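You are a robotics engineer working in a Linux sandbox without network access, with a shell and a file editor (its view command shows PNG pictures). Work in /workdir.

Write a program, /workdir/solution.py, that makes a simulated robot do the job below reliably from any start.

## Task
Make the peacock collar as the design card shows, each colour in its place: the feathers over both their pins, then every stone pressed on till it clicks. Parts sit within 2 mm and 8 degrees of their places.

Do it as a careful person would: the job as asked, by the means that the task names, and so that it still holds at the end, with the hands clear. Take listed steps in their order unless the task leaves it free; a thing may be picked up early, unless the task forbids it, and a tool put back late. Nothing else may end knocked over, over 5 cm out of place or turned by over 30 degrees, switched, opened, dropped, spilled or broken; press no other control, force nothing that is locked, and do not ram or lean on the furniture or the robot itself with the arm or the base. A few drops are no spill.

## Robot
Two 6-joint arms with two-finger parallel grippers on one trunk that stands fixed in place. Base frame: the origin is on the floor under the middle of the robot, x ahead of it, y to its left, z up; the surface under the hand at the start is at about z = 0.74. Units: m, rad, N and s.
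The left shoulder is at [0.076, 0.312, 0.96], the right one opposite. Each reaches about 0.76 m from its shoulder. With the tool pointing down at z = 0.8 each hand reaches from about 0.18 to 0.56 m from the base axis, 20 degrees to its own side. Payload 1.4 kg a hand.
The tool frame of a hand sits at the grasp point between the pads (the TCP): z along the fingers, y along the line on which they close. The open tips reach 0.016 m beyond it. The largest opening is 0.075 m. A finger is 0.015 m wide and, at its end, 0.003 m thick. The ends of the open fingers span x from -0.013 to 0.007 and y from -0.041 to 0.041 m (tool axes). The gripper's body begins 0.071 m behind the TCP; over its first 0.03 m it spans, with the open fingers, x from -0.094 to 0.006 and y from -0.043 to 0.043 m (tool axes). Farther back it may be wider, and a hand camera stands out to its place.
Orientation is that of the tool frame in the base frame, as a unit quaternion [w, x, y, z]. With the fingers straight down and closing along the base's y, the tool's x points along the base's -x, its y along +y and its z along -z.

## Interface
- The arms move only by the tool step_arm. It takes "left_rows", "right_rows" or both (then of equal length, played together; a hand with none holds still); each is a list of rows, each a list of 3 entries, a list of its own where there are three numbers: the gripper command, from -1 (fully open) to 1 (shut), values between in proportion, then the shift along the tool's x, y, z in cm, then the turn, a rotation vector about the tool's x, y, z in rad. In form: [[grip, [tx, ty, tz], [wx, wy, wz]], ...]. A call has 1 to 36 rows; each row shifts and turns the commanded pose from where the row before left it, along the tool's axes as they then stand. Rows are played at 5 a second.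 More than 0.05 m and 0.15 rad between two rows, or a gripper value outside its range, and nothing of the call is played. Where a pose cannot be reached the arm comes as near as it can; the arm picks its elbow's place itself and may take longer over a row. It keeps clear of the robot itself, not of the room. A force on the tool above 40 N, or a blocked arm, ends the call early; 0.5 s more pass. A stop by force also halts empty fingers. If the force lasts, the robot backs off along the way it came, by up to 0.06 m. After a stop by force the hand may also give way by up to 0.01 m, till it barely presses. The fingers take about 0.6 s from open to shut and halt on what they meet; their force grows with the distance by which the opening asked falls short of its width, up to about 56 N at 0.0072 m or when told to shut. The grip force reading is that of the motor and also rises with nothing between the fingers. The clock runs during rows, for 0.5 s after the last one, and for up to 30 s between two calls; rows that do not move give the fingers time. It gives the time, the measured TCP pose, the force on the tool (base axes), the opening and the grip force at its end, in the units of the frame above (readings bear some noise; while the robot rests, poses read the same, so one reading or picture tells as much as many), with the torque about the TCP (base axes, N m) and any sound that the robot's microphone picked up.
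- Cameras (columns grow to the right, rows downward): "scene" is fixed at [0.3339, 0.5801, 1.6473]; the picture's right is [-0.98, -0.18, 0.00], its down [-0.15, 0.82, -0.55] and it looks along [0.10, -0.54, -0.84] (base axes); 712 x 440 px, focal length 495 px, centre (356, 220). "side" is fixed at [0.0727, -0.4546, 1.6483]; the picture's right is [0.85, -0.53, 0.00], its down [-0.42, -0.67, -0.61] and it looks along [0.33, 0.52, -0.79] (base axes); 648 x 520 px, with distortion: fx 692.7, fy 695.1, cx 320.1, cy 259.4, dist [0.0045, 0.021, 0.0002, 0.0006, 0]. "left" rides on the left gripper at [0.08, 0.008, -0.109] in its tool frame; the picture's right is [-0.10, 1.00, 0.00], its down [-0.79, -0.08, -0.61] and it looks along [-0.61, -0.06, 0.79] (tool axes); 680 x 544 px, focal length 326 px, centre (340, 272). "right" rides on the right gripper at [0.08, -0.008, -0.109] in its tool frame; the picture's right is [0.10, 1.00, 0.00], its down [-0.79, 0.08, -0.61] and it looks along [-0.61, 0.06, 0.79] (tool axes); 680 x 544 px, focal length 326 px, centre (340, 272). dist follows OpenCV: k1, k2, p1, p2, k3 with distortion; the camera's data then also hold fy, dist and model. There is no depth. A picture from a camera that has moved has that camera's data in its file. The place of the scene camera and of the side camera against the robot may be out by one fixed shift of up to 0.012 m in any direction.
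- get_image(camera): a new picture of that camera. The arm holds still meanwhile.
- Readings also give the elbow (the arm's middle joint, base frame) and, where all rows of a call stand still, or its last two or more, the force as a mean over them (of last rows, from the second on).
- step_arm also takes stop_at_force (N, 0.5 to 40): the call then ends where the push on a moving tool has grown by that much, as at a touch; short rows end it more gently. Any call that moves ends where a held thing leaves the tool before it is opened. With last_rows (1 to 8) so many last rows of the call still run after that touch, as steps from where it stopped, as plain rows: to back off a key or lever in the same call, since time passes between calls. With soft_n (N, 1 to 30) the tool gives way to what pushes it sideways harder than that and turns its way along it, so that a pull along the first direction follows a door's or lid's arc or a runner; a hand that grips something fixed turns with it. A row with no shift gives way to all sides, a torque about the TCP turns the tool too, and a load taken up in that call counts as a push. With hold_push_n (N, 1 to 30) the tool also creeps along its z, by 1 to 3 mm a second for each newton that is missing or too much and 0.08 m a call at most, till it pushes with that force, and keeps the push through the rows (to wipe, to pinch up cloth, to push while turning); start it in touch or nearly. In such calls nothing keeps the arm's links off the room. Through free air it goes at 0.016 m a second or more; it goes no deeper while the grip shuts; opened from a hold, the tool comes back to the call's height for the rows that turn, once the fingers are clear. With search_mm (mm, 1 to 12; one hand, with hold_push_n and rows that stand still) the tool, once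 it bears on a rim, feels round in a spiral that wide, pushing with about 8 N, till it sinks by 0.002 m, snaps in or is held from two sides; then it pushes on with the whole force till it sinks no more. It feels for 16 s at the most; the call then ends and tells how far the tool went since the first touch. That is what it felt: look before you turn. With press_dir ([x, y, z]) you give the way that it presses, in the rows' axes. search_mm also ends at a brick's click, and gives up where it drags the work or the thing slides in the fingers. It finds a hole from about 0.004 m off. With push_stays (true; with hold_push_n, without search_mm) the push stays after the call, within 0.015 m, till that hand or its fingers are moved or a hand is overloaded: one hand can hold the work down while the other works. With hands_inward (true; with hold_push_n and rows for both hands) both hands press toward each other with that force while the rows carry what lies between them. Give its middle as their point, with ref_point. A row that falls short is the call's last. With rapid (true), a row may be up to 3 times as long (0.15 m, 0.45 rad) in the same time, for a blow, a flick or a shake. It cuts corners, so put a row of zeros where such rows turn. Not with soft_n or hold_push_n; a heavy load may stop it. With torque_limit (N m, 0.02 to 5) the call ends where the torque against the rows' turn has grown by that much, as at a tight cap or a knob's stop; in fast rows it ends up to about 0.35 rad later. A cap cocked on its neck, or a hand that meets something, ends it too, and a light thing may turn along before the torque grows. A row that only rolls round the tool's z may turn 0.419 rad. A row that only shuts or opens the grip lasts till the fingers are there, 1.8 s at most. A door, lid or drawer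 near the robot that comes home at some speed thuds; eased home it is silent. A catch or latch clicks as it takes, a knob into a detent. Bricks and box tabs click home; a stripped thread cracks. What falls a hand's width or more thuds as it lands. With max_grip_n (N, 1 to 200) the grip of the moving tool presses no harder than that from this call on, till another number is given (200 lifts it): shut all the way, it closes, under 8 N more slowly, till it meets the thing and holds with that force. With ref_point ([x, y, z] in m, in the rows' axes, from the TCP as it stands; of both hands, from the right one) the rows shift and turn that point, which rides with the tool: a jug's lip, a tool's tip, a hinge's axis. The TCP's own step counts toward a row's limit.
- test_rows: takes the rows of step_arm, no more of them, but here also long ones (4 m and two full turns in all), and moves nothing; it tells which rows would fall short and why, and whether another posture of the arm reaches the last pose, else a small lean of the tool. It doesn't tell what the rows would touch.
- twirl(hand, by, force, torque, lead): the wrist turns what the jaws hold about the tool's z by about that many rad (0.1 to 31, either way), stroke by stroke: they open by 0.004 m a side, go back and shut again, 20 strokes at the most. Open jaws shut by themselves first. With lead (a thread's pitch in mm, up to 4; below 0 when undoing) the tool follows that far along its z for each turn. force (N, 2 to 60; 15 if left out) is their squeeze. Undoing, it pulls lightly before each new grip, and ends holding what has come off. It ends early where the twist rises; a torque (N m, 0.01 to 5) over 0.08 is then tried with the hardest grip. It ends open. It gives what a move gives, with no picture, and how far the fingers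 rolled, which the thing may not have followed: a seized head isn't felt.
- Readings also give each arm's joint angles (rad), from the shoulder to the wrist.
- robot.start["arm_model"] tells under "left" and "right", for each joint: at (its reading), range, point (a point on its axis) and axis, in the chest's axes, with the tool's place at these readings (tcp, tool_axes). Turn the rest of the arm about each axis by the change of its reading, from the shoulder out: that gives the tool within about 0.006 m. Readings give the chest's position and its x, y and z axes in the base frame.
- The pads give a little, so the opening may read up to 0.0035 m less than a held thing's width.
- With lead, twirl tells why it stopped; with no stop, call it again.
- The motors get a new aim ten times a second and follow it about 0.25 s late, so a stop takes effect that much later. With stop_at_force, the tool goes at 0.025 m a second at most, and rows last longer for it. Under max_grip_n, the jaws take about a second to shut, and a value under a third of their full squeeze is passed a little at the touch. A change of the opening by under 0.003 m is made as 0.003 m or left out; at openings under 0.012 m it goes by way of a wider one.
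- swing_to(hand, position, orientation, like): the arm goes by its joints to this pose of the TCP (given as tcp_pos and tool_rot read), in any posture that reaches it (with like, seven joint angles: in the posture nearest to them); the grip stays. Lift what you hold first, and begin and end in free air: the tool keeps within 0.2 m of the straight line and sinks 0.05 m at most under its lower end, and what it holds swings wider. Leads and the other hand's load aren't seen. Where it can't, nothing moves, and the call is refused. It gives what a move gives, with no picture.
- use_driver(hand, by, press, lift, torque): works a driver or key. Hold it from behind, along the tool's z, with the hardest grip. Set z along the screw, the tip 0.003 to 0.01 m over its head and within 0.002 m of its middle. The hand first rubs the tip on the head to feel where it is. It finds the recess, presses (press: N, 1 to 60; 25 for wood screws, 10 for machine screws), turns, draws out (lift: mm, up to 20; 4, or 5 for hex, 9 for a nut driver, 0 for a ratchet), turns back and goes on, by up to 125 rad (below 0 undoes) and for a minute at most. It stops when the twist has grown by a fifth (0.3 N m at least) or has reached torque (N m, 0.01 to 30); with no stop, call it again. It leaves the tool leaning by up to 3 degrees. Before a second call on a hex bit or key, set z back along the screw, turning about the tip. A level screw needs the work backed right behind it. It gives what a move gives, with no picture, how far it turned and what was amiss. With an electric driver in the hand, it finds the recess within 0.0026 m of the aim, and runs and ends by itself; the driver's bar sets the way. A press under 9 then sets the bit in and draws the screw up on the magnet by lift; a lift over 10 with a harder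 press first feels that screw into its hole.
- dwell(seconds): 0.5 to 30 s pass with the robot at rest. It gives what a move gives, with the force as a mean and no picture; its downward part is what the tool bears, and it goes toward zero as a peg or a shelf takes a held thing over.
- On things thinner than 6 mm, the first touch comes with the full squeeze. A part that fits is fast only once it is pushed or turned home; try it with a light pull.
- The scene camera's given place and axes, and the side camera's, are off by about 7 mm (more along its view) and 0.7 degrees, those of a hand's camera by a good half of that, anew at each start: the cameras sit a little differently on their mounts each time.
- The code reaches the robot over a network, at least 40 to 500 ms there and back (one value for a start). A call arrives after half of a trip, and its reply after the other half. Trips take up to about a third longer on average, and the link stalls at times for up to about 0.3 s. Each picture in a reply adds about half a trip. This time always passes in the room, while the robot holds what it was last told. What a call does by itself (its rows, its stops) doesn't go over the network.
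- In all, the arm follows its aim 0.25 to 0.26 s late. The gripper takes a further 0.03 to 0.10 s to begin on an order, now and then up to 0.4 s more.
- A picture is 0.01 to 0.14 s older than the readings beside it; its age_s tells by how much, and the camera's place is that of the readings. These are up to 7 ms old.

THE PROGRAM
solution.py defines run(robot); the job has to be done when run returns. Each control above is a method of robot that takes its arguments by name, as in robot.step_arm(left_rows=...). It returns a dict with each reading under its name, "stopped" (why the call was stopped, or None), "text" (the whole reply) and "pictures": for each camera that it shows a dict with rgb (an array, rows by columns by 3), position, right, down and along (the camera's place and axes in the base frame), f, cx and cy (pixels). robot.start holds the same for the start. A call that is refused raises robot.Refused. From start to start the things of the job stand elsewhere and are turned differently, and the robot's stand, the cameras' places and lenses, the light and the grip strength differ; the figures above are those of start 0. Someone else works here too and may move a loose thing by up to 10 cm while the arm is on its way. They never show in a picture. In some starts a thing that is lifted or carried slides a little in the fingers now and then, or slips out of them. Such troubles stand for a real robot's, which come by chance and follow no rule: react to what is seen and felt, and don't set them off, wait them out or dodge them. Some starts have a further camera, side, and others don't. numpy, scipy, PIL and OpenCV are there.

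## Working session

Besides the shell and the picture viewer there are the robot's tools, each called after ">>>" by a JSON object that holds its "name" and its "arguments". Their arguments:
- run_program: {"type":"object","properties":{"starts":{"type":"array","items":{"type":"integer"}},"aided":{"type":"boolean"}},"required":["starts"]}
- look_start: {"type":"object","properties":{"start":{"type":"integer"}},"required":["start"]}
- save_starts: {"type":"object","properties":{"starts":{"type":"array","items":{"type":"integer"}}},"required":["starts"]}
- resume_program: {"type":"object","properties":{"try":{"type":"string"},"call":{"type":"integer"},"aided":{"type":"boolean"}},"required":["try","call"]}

Start 0 reads:
time_s: 0.0
left_tcp_pos: [0.2526, 0.4769, 0.9681]
left_tool_rot: [-0.011, -0.001, 1.0, 0.004]
left_ft_force: [-0.3, 0.0, -1.0]
left_torque: [-0.01, -0.03, 0.0]
left_gripper_width: 0.075
left_gripper_force: 0.1
left_joint angles: [-0.632, 0.099, 0.0, 1.772, 1.281, 1.59, -0.63]
left_elbow: [0.0971, 0.327, 1.2229]
right_tcp_pos: [0.2737, -0.4532, 0.9675]
right_tool_rot: [0.0, 0.003, 1.0, -0.003]
right_ft_force: [-0.1, -0.2, -0.4]
right_torque: [0.0, 0.01, 0.02]
right_gripper_width: 0.075
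right_gripper_force: 0.1
right_joint angles: [-0.534, 0.105, 0.0, 1.766, 1.269, 1.576, -0.529]
right_elbow: [0.1012, -0.324, 1.223]
chest position: [0.0, 0.0001, 0.9601]
chest axes: [[1.0, 0.0, 0.0], [0.0, 1.0, 0.0], [0.0, 0.0, 1.0]]
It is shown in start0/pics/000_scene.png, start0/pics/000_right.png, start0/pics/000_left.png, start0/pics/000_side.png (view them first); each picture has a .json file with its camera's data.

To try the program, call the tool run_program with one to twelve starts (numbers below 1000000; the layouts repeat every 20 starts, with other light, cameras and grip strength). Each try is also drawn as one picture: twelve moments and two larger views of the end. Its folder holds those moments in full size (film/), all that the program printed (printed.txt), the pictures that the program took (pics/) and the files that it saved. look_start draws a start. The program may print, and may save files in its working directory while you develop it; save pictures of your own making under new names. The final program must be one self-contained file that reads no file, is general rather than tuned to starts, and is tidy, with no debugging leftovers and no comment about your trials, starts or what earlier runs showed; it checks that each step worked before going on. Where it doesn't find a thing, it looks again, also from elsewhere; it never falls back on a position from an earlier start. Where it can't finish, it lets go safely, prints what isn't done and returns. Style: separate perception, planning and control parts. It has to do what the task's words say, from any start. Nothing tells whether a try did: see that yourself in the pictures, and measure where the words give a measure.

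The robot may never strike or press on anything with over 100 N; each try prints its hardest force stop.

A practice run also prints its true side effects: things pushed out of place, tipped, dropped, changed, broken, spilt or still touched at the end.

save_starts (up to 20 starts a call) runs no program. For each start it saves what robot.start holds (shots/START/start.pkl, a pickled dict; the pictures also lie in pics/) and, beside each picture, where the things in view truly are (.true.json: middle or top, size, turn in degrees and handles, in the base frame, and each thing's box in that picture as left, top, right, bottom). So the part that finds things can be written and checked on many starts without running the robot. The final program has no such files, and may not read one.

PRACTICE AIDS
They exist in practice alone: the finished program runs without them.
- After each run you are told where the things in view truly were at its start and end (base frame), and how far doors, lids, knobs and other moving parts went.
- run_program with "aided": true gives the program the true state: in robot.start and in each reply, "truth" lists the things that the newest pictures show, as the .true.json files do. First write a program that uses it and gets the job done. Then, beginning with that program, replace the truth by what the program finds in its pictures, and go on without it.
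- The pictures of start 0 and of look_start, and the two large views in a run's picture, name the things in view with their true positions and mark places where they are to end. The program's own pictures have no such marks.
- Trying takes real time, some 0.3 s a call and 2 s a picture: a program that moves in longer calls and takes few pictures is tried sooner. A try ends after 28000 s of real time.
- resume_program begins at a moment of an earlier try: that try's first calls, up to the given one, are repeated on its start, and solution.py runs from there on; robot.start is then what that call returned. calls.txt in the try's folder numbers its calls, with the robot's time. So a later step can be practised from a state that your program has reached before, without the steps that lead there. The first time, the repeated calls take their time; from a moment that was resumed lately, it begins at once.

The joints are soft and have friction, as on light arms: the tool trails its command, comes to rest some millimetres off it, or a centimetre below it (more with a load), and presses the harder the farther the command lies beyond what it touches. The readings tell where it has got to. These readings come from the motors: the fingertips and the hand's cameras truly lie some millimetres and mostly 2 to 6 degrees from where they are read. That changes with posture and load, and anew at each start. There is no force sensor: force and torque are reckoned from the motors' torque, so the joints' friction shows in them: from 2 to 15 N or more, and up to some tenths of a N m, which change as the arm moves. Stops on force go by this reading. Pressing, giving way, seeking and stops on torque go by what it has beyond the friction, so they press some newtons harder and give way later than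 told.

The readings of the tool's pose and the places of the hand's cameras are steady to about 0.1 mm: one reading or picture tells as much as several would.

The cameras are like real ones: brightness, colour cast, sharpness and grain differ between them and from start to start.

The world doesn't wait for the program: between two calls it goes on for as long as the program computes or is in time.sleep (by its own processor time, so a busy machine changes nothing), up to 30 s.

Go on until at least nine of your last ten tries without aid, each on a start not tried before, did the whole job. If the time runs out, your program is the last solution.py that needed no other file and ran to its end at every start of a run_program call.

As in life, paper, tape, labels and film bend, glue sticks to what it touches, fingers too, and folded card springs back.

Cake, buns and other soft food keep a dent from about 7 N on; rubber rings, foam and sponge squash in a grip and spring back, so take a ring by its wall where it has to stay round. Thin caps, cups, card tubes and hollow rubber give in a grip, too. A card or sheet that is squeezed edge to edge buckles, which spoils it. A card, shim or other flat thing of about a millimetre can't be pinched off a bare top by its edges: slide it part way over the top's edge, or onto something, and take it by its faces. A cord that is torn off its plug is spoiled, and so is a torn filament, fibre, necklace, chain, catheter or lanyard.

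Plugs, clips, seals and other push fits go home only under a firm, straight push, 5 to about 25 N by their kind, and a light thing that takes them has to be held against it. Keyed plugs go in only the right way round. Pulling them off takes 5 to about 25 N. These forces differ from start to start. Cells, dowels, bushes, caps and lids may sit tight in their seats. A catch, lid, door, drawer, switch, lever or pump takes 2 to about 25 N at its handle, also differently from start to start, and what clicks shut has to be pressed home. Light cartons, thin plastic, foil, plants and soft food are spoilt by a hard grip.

```bash
cd /workdir; ls -laR . | head -50; cat start0/pics/*.json; nproc; free -g; python3 -c "import cv2, scipy, numpy; print(cv2.__version__, scipy.__version__, numpy.__version__)"
```

```text
.:
total 16
drwxr-xr-x  4 agent agent 4096 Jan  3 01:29 .
drwxr-xr-x 22 root  root  4096 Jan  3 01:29 ..
drwxr-xr-x  2 agent agent 4096 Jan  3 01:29 pics
drwxr-xr-x  3 agent agent 4096 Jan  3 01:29 start0

./pics:
total 8
drwxr-xr-x 2 agent agent 4096 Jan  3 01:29 .
drwxr-xr-x 4 agent agent 4096 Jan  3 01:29 ..

./start0:
total 12
drwxr-xr-x 3 agent agent 4096 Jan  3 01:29 .
drwxr-xr-x 4 agent agent 4096 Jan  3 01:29 ..
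drwxr-xr-x 2 agent agent 4096 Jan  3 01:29 pics

./start0/pics:
total 2136
drwxr-xr-x 2 agent agent   4096 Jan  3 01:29 .
drwxr-xr-x 3 agent agent   4096 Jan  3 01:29 ..
-rw-r--r-- 1 agent agent    196 Jan  1  1970 000_left.json
-rw-r--r-- 1 agent agent 575713 Jan  1  1970 000_left.png
-rw-r--r-- 1 agent agent    200 Jan  1  1970 000_right.json
-rw-r--r-- 1 agent agent 490027 Jan  1  1970 000_right.png
-rw-r--r-- 1 agent agent    199 Jan  1  1970 000_scene.json
-rw-r--r-- 1 agent agent 535728 Jan  1  1970 000_scene.png
-rw-r--r-- 1 agent agent    275 Jan  1  1970 000_side.json
-rw-r--r-- 1 agent agent 555755 Jan  1  1970 000_side.png
{"position": [0.1735, 0.4837, 1.0782], "right": [0.096, 0.9953, 0.0075], "down": [0.7995, -0.0817, 0.595], "along": [0.593, -0.0512, -0.8037], "f": 325.8, "cx": 340.0, "cy": 272.0, "age_s": 0.054}{"position": [0.1945, -0.4595, 1.0754], "right": [-0.0931, 0.9957, -0.0058], "down": [0.7874, 0.0771, 0.6117], "along": [0.6094, 0.0524, -0.7912], "f": 325.8, "cx": 340.0, "cy": 272.0, "age_s": 0.026}{"position": [0.3339, 0.5801, 1.6473], "right": [-0.9835, -0.1808, 0.0], "down": [-0.1511, 0.8221, -0.5489], "along": [0.0992, -0.5399, -0.8359], "f": 494.6, "cx": 356.0, "cy": 220.0, "age_s": 0.043}{"position": [0.0727, -0.4546, 1.6483], "right": [0.8468, -0.5319, 0.0], "down": [-0.4195, -0.6678, -0.6149], "along": [0.3271, 0.5207, -0.7886], "f": 692.7, "cx": 320.1, "cy": 259.4, "fy": 695.1, "dist": [0.0045, 0.021, 0.0002, 0.0006, 0], "model": "radial", "age_s": 0.024}2
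               total        used        free      shared  buff/cache   available
Mem:               3           0           3           0           0           3
Swap:              0           0           0
4.12.0 1.16.1 2.3.5
```

View /workdir/start0/pics/000_scene.png

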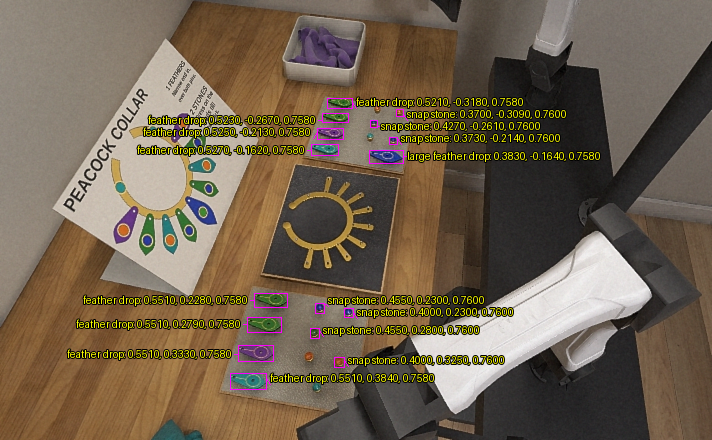

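View /workdir/start0/pics/000_side.png

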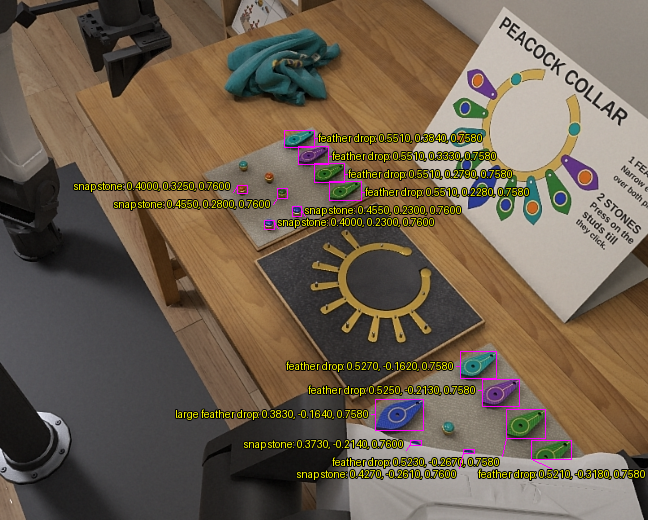

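View /workdir/start0/pics/000_left.png

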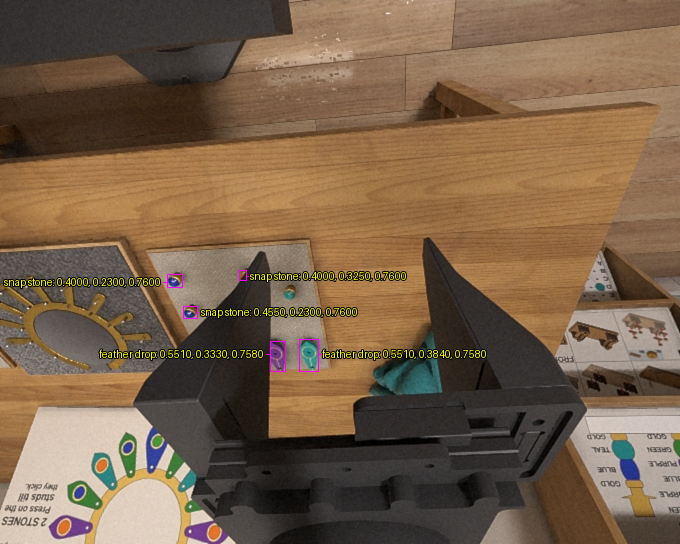

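View /workdir/start0/pics/000_right.png

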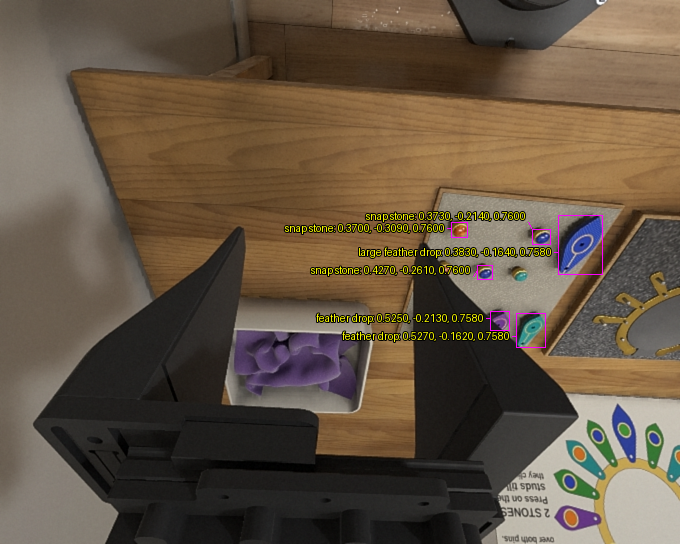

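>>> {"name": "save_starts", "arguments": {"starts": [0,1,2,3,4,5,6,7,8,9,10,11,12,13,14,15,16,17,18,19]}}

```text
shots/0: start.pkl, pics/000_scene.true.json, pics/000_right.true.json, pics/000_left.true.json, pics/000_side.true.json
shots/1: start.pkl, pics/000_scene.true.json, pics/000_right.true.json, pics/000_left.true.json, pics/000_side.true.json
shots/2: start.pkl, pics/000_scene.true.json, pics/000_right.true.json, pics/000_left.true.json, pics/000_side.true.json
shots/3: start.pkl, pics/000_scene.true.json, pics/000_right.true.json, pics/000_left.true.json, pics/000_side.true.json
shots/4: start.pkl, pics/000_scene.true.json, pics/000_right.true.json, pics/000_left.true.json, pics/000_side.true.json
shots/5: start.pkl, pics/000_scene.true.json, pics/000_right.true.json, pics/000_left.true.json, pics/000_side.true.json
shots/6: start.pkl, pics/000_scene.true.json, pics/000_right.true.json, pics/000_left.true.json, pics/000_side.true.json
shots/7: start.pkl, pics/000_scene.true.json, pics/000_right.true.json, pics/000_left.true.json, pics/000_side.true.json
shots/8: start.pkl, pics/000_scene.true.json, pics/000_right.true.json, pics/000_left.true.json, pics/000_side.true.json
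shots/9: start.pkl, pics/000_scene.true.json, pics/000_right.true.json, pics/000_left.true.json, pics/000_side.true.json
shots/10: start.pkl, pics/000_scene.true.json, pics/000_right.true.json, pics/000_left.true.json, pics/000_side.true.json
shots/11: start.pkl, pics/000_scene.true.json, pics/000_right.true.json, pics/000_left.true.json, pics/000_side.true.json
shots/12: start.pkl, pics/000_scene.true.json, pics/000_right.true.json, pics/000_left.true.json, pics/000_side.true.json
shots/13: start.pkl, pics/000_scene.true.json, pics/000_right.true.json, pics/000_left.true.json, pics/000_side.true.json
shots/14: start.pkl, pics/000_scene.true.json, pics/000_right.true.json, pics/000_left.true.json, pics/000_side.true.json
shots/15: start.pkl, pics/000_scene.true.json, pics/000_right.true.json, pics/000_left.true.json, pics/000_side.true.json
shots/16: start.pkl, pics/000_scene.true.json, pics/000_right.true.json, pics/000_left.true.json, pics/000_side.true.json
shots/17: start.pkl, pics/000_scene.true.json, pics/000_right.true.json, pics/000_left.true.json, pics/000_side.true.json
shots/18: start.pkl, pics/000_scene.true.json, pics/000_right.true.json, pics/000_left.true.json, pics/000_side.true.json
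shots/19: start.pkl, pics/000_scene.true.json, pics/000_right.true.json, pics/000_left.true.json, pics/000_side.true.json
```

```bash
cd /workdir; ls shots/0 shots/0/pics shots/1/pics; cat shots/0/pics/000_scene.true.json; echo; python3 -c "
import pickle,numpy as np
d=pickle.load(open('shots/0/start.pkl','rb'))
for k,v in d.items():
    if k=='pictures':
        for c,p in v.items(): print(c,{a:(b.shape if hasattr(b,'shape') and b.ndim==3 else b) for a,b in p.items()})
    else: print(k,repr(v))
"
```

```text
shots/0:
pics
start.pkl

shots/0/pics:
000_left.json
000_left.png
000_left.true.json
000_right.json
000_right.png
000_right.true.json
000_scene.json
000_scene.png
000_scene.true.json
000_side.json
000_side.png
000_side.true.json

shots/1/pics:
000_left.json
000_left.png
000_left.true.json
000_right.json
000_right.png
000_right.true.json
000_scene.json
000_scene.png
000_scene.true.json
000_side.json
000_side.png
000_side.true.json
{"time_s": 0.0, "things": [{"name": "large feather drop", "centre": [0.383, -0.164, 0.758], "size": [0.078, 0.034, 0.006], "yaw": 178.0, "tilt": 0, "foot_top_z": [0.755, 0.761], "box": [369, 150, 403, 163]}, {"name": "feather drop", "centre": [0.551, 0.279, 0.758], "size": [0.065, 0.027, 0.006], "yaw": -180.0, "tilt": 0, "foot_top_z": [0.755, 0.761], "box": [247, 317, 281, 332]}, {"name": "feather drop", "centre": [0.523, -0.267, 0.758], "size": [0.065, 0.027, 0.006], "yaw": 178.0, "tilt": 0, "foot_top_z": [0.755, 0.761], "box": [322, 113, 348, 122]}, {"name": "feather drop", "centre": [0.551, 0.384, 0.758], "size": [0.065, 0.027, 0.006], "yaw": -180.0, "tilt": 0, "foot_top_z": [0.755, 0.761], "box": [230, 373, 266, 389]}, {"name": "feather drop", "centre": [0.527, -0.162, 0.758], "size": [0.065, 0.027, 0.006], "yaw": 178.0, "tilt": 0, "foot_top_z":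 [0.755, 0.761], "box": [311, 144, 338, 155]}, {"name": "feather drop", "centre": [0.551, 0.228, 0.758], "size": [0.065, 0.027, 0.006], "yaw": -180.0, "tilt": 0, "foot_top_z": [0.755, 0.761], "box": [254, 293, 287, 307]}, {"name": "feather drop", "centre": [0.521, -0.318, 0.758], "size": [0.065, 0.027, 0.006], "yaw": 178.0, "tilt": 0, "foot_top_z": [0.755, 0.761], "box": [327, 98, 352, 108]}, {"name": "feather drop", "centre": [0.551, 0.333, 0.758], "size": [0.065, 0.027, 0.006], "yaw": -180.0, "tilt": 0, "foot_top_z": [0.755, 0.761], "box": [238, 345, 273, 361]}, {"name": "feather drop", "centre": [0.525, -0.213, 0.758], "size": [0.065, 0.027, 0.006], "yaw": 178.0, "tilt": 0, "foot_top_z": [0.755, 0.761], "box": [317, 128, 343, 139]}, {"name": "snap stone", "centre": [0.455, 0.28, 0.76], "size": [0.016, 0.016, 0.011], "yaw": 90.0, "tilt": 0, "foot_top_z": [0.755, 0.766], "box": [310, 328, 319, 338]}, {"name": "snap stone", "centre": [0.4, 0.23, 0.76], "size": [0.016, 0.016, 0.011], "yaw": 90.0, "tilt": 0, "foot_top_z": [0.755, 0.766], "box": [344, 308, 353, 317]}, {"name": "snap stone", "centre": [0.427, -0.261, 0.76], "size": [0.016, 0.016, 0.011], "yaw": 88.0, "tilt": 0, "foot_top_z": [0.755, 0.766], "box": [370, 120, 377, 127]}, {"name": "snap stone", "centre": [0.4, 0.325, 0.76], "size": [0.016, 0.016, 0.011], "yaw": 90.0, "tilt": 0, "foot_top_z": [0.755, 0.766], "box": [334, 357, 344, 367]}, {"name": "snap stone", "centre": [0.37, -0.309, 0.76], "size": [0.016, 0.016, 0.011], "yaw": 88.0, "tilt": 0, "foot_top_z": [0.755, 0.766], "box": [396, 109, 403, 116]}, {"name": "snap stone", "centre": [0.455, 0.23, 0.76], "size": [0.016, 0.016, 0.011], "yaw": 90.0, "tilt": 0, "foot_top_z": [0.755, 0.766], "box": [315, 303, 324, 313]}, {"name": "snap stone", "centre": [0.373,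 -0.214, 0.76], "size": [0.016, 0.016, 0.011], "yaw": 88.0, "tilt": 0, "foot_top_z": [0.755, 0.766], "box": [389, 137, 397, 144]}]}
stopped None
text 'time_s: 0.0\nleft_tcp_pos: [0.2526, 0.4769, 0.9681]\nleft_tool_rot: [-0.011, -0.001, 1.0, 0.004]\nleft_ft_force: [-0.3, 0.0, -1.0]\nleft_torque: [-0.01, -0.03, 0.0]\nleft_gripper_width: 0.075\nleft_gripper_force: 0.1\nleft_joint angles: [-0.632, 0.099, 0.0, 1.772, 1.281, 1.59, -0.63]\nleft_elbow: [0.0971, 0.327, 1.2229]\nright_tcp_pos: [0.2737, -0.4532, 0.9675]\nright_tool_rot: [0.0, 0.003, 1.0, -0.003]\nright_ft_force: [-0.1, -0.2, -0.4]\nright_torque: [0.0, 0.01, 0.02]\nright_gripper_width: 0.075\nright_gripper_force: 0.1\nright_joint angles: [-0.534, 0.105, 0.0, 1.766, 1.269, 1.576, -0.529]\nright_elbow: [0.1012, -0.324, 1.223]\nchest position: [0.0, 0.0001, 0.9601]\nchest axes: [[1.0, 0.0, 0.0], [0.0, 1.0, 0.0], [0.0, 0.0, 1.0]]'
time_s 0.0
left_tcp_pos [0.2526, 0.4769, 0.9681]
left_tool_rot [-0.011, -0.001, 1.0, 0.004]
left_ft_force [-0.3, 0.0, -1.0]
left_torque [-0.01, -0.03, 0.0]
left_gripper_width 0.075
left_gripper_force 0.1
left_joint angles [-0.632, 0.099, 0.0, 1.772, 1.281, 1.59, -0.63]
left_elbow [0.0971, 0.327, 1.2229]
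right_tcp_pos [0.2737, -0.4532, 0.9675]
right_tool_rot [0.0, 0.003, 1.0, -0.003]
right_ft_force [-0.1, -0.2, -0.4]
right_torque [0.0, 0.01, 0.02]
right_gripper_width 0.075
right_gripper_force 0.1
right_joint angles [-0.534, 0.105, 0.0, 1.766, 1.269, 1.576, -0.529]
right_elbow [0.1012, -0.324, 1.223]
chest position [0.0, 0.0001, 0.9601]
chest axes [[1.0, 0.0, 0.0], [0.0, 1.0, 0.0], [0.0, 0.0, 1.0]]
scene {'position': array([0.3339, 0.5801, 1.6473]), 'right': array([-0.9835, -0.1808,  0.    ]), 'down': array([-0.1511,  0.8221, -0.5489]), 'along': array([ 0.0992, -0.5399, -0.8359]), 'f': 494.6, 'cx': 356.0, 'cy': 220.0, 'age_s': 0.043, 'rgb': (440, 712, 3)}
right {'position': array([ 0.1945, -0.4595,  1.0754]), 'right': array([-0.0931,  0.9957, -0.0058]), 'down': array([0.7874, 0.0771, 0.6117]), 'along': array([ 0.6094,  0.0524, -0.7912]), 'f': 325.8, 'cx': 340.0, 'cy': 272.0, 'age_s': 0.026, 'rgb': (544, 680, 3)}
left {'position': array([0.1735, 0.4837, 1.0782]), 'right': array([0.096 , 0.9953, 0.0075]), 'down': array([ 0.7995, -0.0817,  0.595 ]), 'along': array([ 0.593 , -0.0512, -0.8037]), 'f': 325.8, 'cx': 340.0, 'cy': 272.0, 'age_s': 0.054, 'rgb': (544, 680, 3)}
side {'position': array([ 0.0727, -0.4546,  1.6483]), 'right': array([ 0.8468, -0.5319,  0.    ]), 'down': array([-0.4195, -0.6678, -0.6149]), 'along': array([ 0.3271,  0.5207, -0.7886]), 'f': 692.7, 'cx': 320.1, 'cy': 259.4, 'fy': 695.1, 'dist': array([0.0045, 0.021 , 0.0002, 0.0006, 0.    ]), 'model': 'radial', 'age_s': 0.024, 'rgb': (520, 648, 3)}
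arm_model {'left': {'at': [-0.63129, 0.09966, 0.0, 1.77133, 1.2816, 1.59052, -0.62989], 'range': [[-2.58309, 3.01942], [-1.53589, 2.05949], [0.0, 0.0], [0.03491, 3.05433], [-1.53589, 1.53589], [0.03491, 3.10669], [-2.05949, 2.05949]], 'point': [[0.06, 0.3, -0.0409], [0.0762, 0.3118, 0.0], [0.0762, 0.3118, 0.0], [0.0974, 0.3273, 0.2627], [0.3006, 0.4759, 0.2476], [0.3318, 0.4987, 0.1732], [0.2992, 0.4757, 0.1383]], 'axis': [[0.0, 0.0, -1.0], [-0.5901, 0.8073, 0.0], [0.0, 0.0, 0.0], [-0.5901, 0.8073, 0.0], [-0.5901, 0.8073, 0.0], [0.8073, 0.5901, -0.011], [0.0204, -0.0094, 0.9997]], 'slides': [False, False, False, False, False, False, False], 'tcp': [0.2526, 0.4769, 0.0082], 'tool_axes': [[-0.9998, -0.0012, 0.0204], [-0.0011, 1.0, 0.0094], [-0.0204, 0.0094, -0.9997]]}, 'right': {'at': [-0.53459, 0.1042, 0.0, 1.76558, 1.26903, 1.57603, -0.52953], 'range': [[-2.58309, 3.01942], [-1.53589, 2.05949], [0.0, 0.0], [0.03491, 3.05433], [-1.53589, 1.53589], [0.03491, 3.10669], [-2.05949, 2.05949]], 'point': [[0.06, -0.3, -0.0409], [0.0772, -0.3102, 0.0], [0.0772, -0.3102, 0.0], [0.1008, -0.3242, 0.2626], [0.3175, -0.4524, 0.2478], [0.3517, -0.4727, 0.1739], [0.3177, -0.4528, 0.1385]], 'axis': [[0.0, 0.0, 1.0], [0.5094, 0.8605, 0.0], [0.0, 0.0, 0.0], [0.5094, 0.8605, 0.0], [0.5094, 0.8605, 0.0], [-0.8605, 0.5094, -0.0029], [-0.0001, -0.0059, -1.0]], 'slides': [False, False, False, False, False, False, False], 'tcp': [0.2737, -0.4533, 0.0075], 'tool_axes': [[-1.0, 0.0049, 0.0001], [0.0049, 1.0, -0.0059], [-0.0001, -0.0059, -1.0]]}}
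```

```bash
cd /workdir; mkdir -p tmp; cat > tmp/mont.py <<'E'
import pickle,numpy as np,cv2
for g in range(5):
    ims=[]
    for s in range(g*4,g*4+4):
        d=pickle.load(open(f'shots/{s}/start.pkl','rb'))
        im=d['pictures']['scene']['rgb'][:,:,::-1].copy()
        cv2.putText(im,str(s),(5,25),0,1,(0,255,255),2)
        ims.append(im)
        print(s,{c:(p['rgb'].shape,round(p['f']),np.round(p['position'],2).tolist()) for c,p in d['pictures'].items()})
    H=max(i.shape[0] for i in ims);W=max(i.shape[1] for i in ims)
    ims=[cv2.copyMakeBorder(i,0,H-i.shape[0],0,W-i.shape[1],0) for i in ims]
    cv2.imwrite(f'tmp/m{g}.png',np.vstack([np.hstack(ims[:2]),np.hstack(ims[2:])]))
E
python3 tmp/mont.py
```

```text
0 {'scene': ((440, 712, 3), 495, [0.33, 0.58, 1.65]), 'right': ((544, 680, 3), 326, [0.19, -0.46, 1.08]), 'left': ((544, 680, 3), 326, [0.17, 0.48, 1.08]), 'side': ((520, 648, 3), 693, [0.07, -0.45, 1.65])}
1 {'scene': ((440, 712, 3), 600, [0.78, 0.81, 1.23]), 'right': ((544, 680, 3), 326, [0.23, -0.14, 1.11]), 'left': ((544, 680, 3), 326, [0.19, 0.46, 1.12]), 'side': ((520, 648, 3), 694, [0.05, -0.59, 1.96])}
2 {'scene': ((440, 712, 3), 480, [0.32, 0.7, 1.46]), 'right': ((544, 680, 3), 326, [0.23, -0.13, 1.08]), 'left': ((544, 680, 3), 326, [0.18, 0.09, 1.13]), 'side': ((520, 648, 3), 694, [-1.09, 2.11, 1.8])}
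3 {'scene': ((440, 712, 3), 510, [0.74, -0.54, 1.44]), 'right': ((544, 680, 3), 326, [0.23, -0.13, 1.1]), 'left': ((544, 680, 3), 326, [0.23, 0.13, 1.1]), 'side': ((520, 648, 3), 645, [0.14, 0.71, 1.44])}
4 {'scene': ((440, 712, 3), 523, [0.37, 0.72, 1.28]), 'right': ((544, 680, 3), 326, [0.25, -0.22, 1.08]), 'left': ((544, 680, 3), 326, [0.19, 0.07, 1.08]), 'side': ((520, 648, 3), 652, [0.07, 0.35, 1.64])}
5 {'scene': ((440, 712, 3), 332, [0.03, -0.0, 1.47]), 'right': ((544, 680, 3), 326, [0.24, -0.24, 1.12]), 'left': ((544, 680, 3), 326, [0.19, 0.05, 1.08]), 'side': ((520, 648, 3), 566, [0.69, 0.56, 1.41])}
6 {'scene': ((440, 712, 3), 574, [0.03, 0.76, 1.23]), 'right': ((544, 680, 3), 326, [0.26, -0.21, 1.08]), 'left': ((544, 680, 3), 326, [0.22, 0.14, 1.1]), 'side': ((520, 648, 3), 562, [0.69, 0.46, 1.56])}
7 {'scene': ((440, 712, 3), 537, [0.7, -0.44, 1.52]), 'right': ((544, 680, 3), 326, [0.19, -0.07, 1.08]), 'left': ((544, 680, 3), 326, [0.24, 0.23, 1.08]), 'side': ((520, 648, 3), 577, [-0.13, 0.83, 1.06])}
8 {'scene': ((440, 712, 3), 481, [0.72, 0.47, 1.43]), 'right': ((544, 680, 3), 326, [0.12, -0.52, 1.08]), 'left': ((544, 680, 3), 326, [0.19, 0.02, 1.08]), 'side': ((520, 648, 3), 694, [-0.14, 0.56, 1.81])}
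9 {'scene': ((440, 712, 3), 584, [0.61, 0.8, 1.29]), 'right': ((544, 680, 3), 326, [0.26, -0.22, 1.08]), 'left': ((544, 680, 3), 326, [0.21, 0.43, 1.08]), 'side': ((520, 648, 3), 694, [-0.59, 0.86, 2.0])}
10 {'scene': ((440, 712, 3), 495, [0.46, 0.74, 1.36]), 'right': ((544, 680, 3), 326, [0.22, -0.15, 1.12]), 'left': ((544, 680, 3), 326, [0.18, 0.07, 1.08]), 'side': ((520, 648, 3), 694, [0.04, 1.55, 1.28])}
11 {'scene': ((440, 712, 3), 575, [0.25, 0.83, 1.12]), 'right': ((544, 680, 3), 326, [0.17, -0.11, 1.13]), 'left': ((544, 680, 3), 326, [0.18, 0.09, 1.11]), 'side': ((520, 648, 3), 565, [0.69, 0.44, 1.61])}
12 {'scene': ((440, 712, 3), 575, [0.78, 0.73, 1.38]), 'right': ((544, 680, 3), 326, [0.16, -0.49, 1.08]), 'left': ((544, 680, 3), 326, [0.2, 0.44, 1.08]), 'side': ((520, 648, 3), 592, [0.22, -0.58, 1.65])}
13 {'scene': ((440, 712, 3), 604, [0.59, 0.01, 1.78]), 'right': ((544, 680, 3), 326, [0.24, -0.23, 1.08]), 'left': ((544, 680, 3), 326, [0.23, 0.12, 1.08]), 'side': ((520, 648, 3), 694, [-0.18, 0.56, 1.83])}
14 {'scene': ((440, 712, 3), 569, [0.84, 0.25, 1.63]), 'right': ((544, 680, 3), 326, [0.22, -0.16, 1.08]), 'left': ((544, 680, 3), 326, [0.18, 0.08, 1.11]), 'side': ((520, 648, 3), 635, [0.01, -0.44, 1.63])}
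15 {'scene': ((440, 712, 3), 604, [0.41, 1.21, 1.18]), 'right': ((544, 680, 3), 326, [0.18, -0.48, 1.08]), 'left': ((544, 680, 3), 326, [0.22, 0.14, 1.08]), 'side': ((520, 648, 3), 694, [-0.11, 0.82, 2.27])}
16 {'scene': ((440, 712, 3), 598, [-0.06, 0.79, 1.14]), 'right': ((544, 680, 3), 326, [0.23, -0.13, 1.08]), 'left': ((544, 680, 3), 326, [0.22, 0.16, 1.08]), 'side': ((520, 648, 3), 655, [0.79, -0.43, 1.48])}
17 {'scene': ((440, 712, 3), 529, [0.31, 0.74, 1.29]), 'right': ((544, 680, 3), 326, [0.25, -0.23, 1.08]), 'left': ((544, 680, 3), 326, [0.19, 0.06, 1.08]), 'side': ((520, 648, 3), 526, [0.79, 0.23, 1.65])}
18 {'scene': ((440, 712, 3), 487, [0.65, 0.62, 1.43]), 'right': ((544, 680, 3), 326, [0.22, -0.17, 1.12]), 'left': ((544, 680, 3), 326, [0.23, 0.14, 1.08]), 'side': ((520, 648, 3), 584, [0.18, -0.29, 1.76])}
19 {'scene': ((440, 712, 3), 596, [0.53, 0.89, 1.16]), 'right': ((544, 680, 3), 326, [0.23, -0.14, 1.08]), 'left': ((544, 680, 3), 326, [0.19, 0.46, 1.08]), 'side': ((520, 648, 3), 694, [-0.43, -0.59, 2.23])}
```

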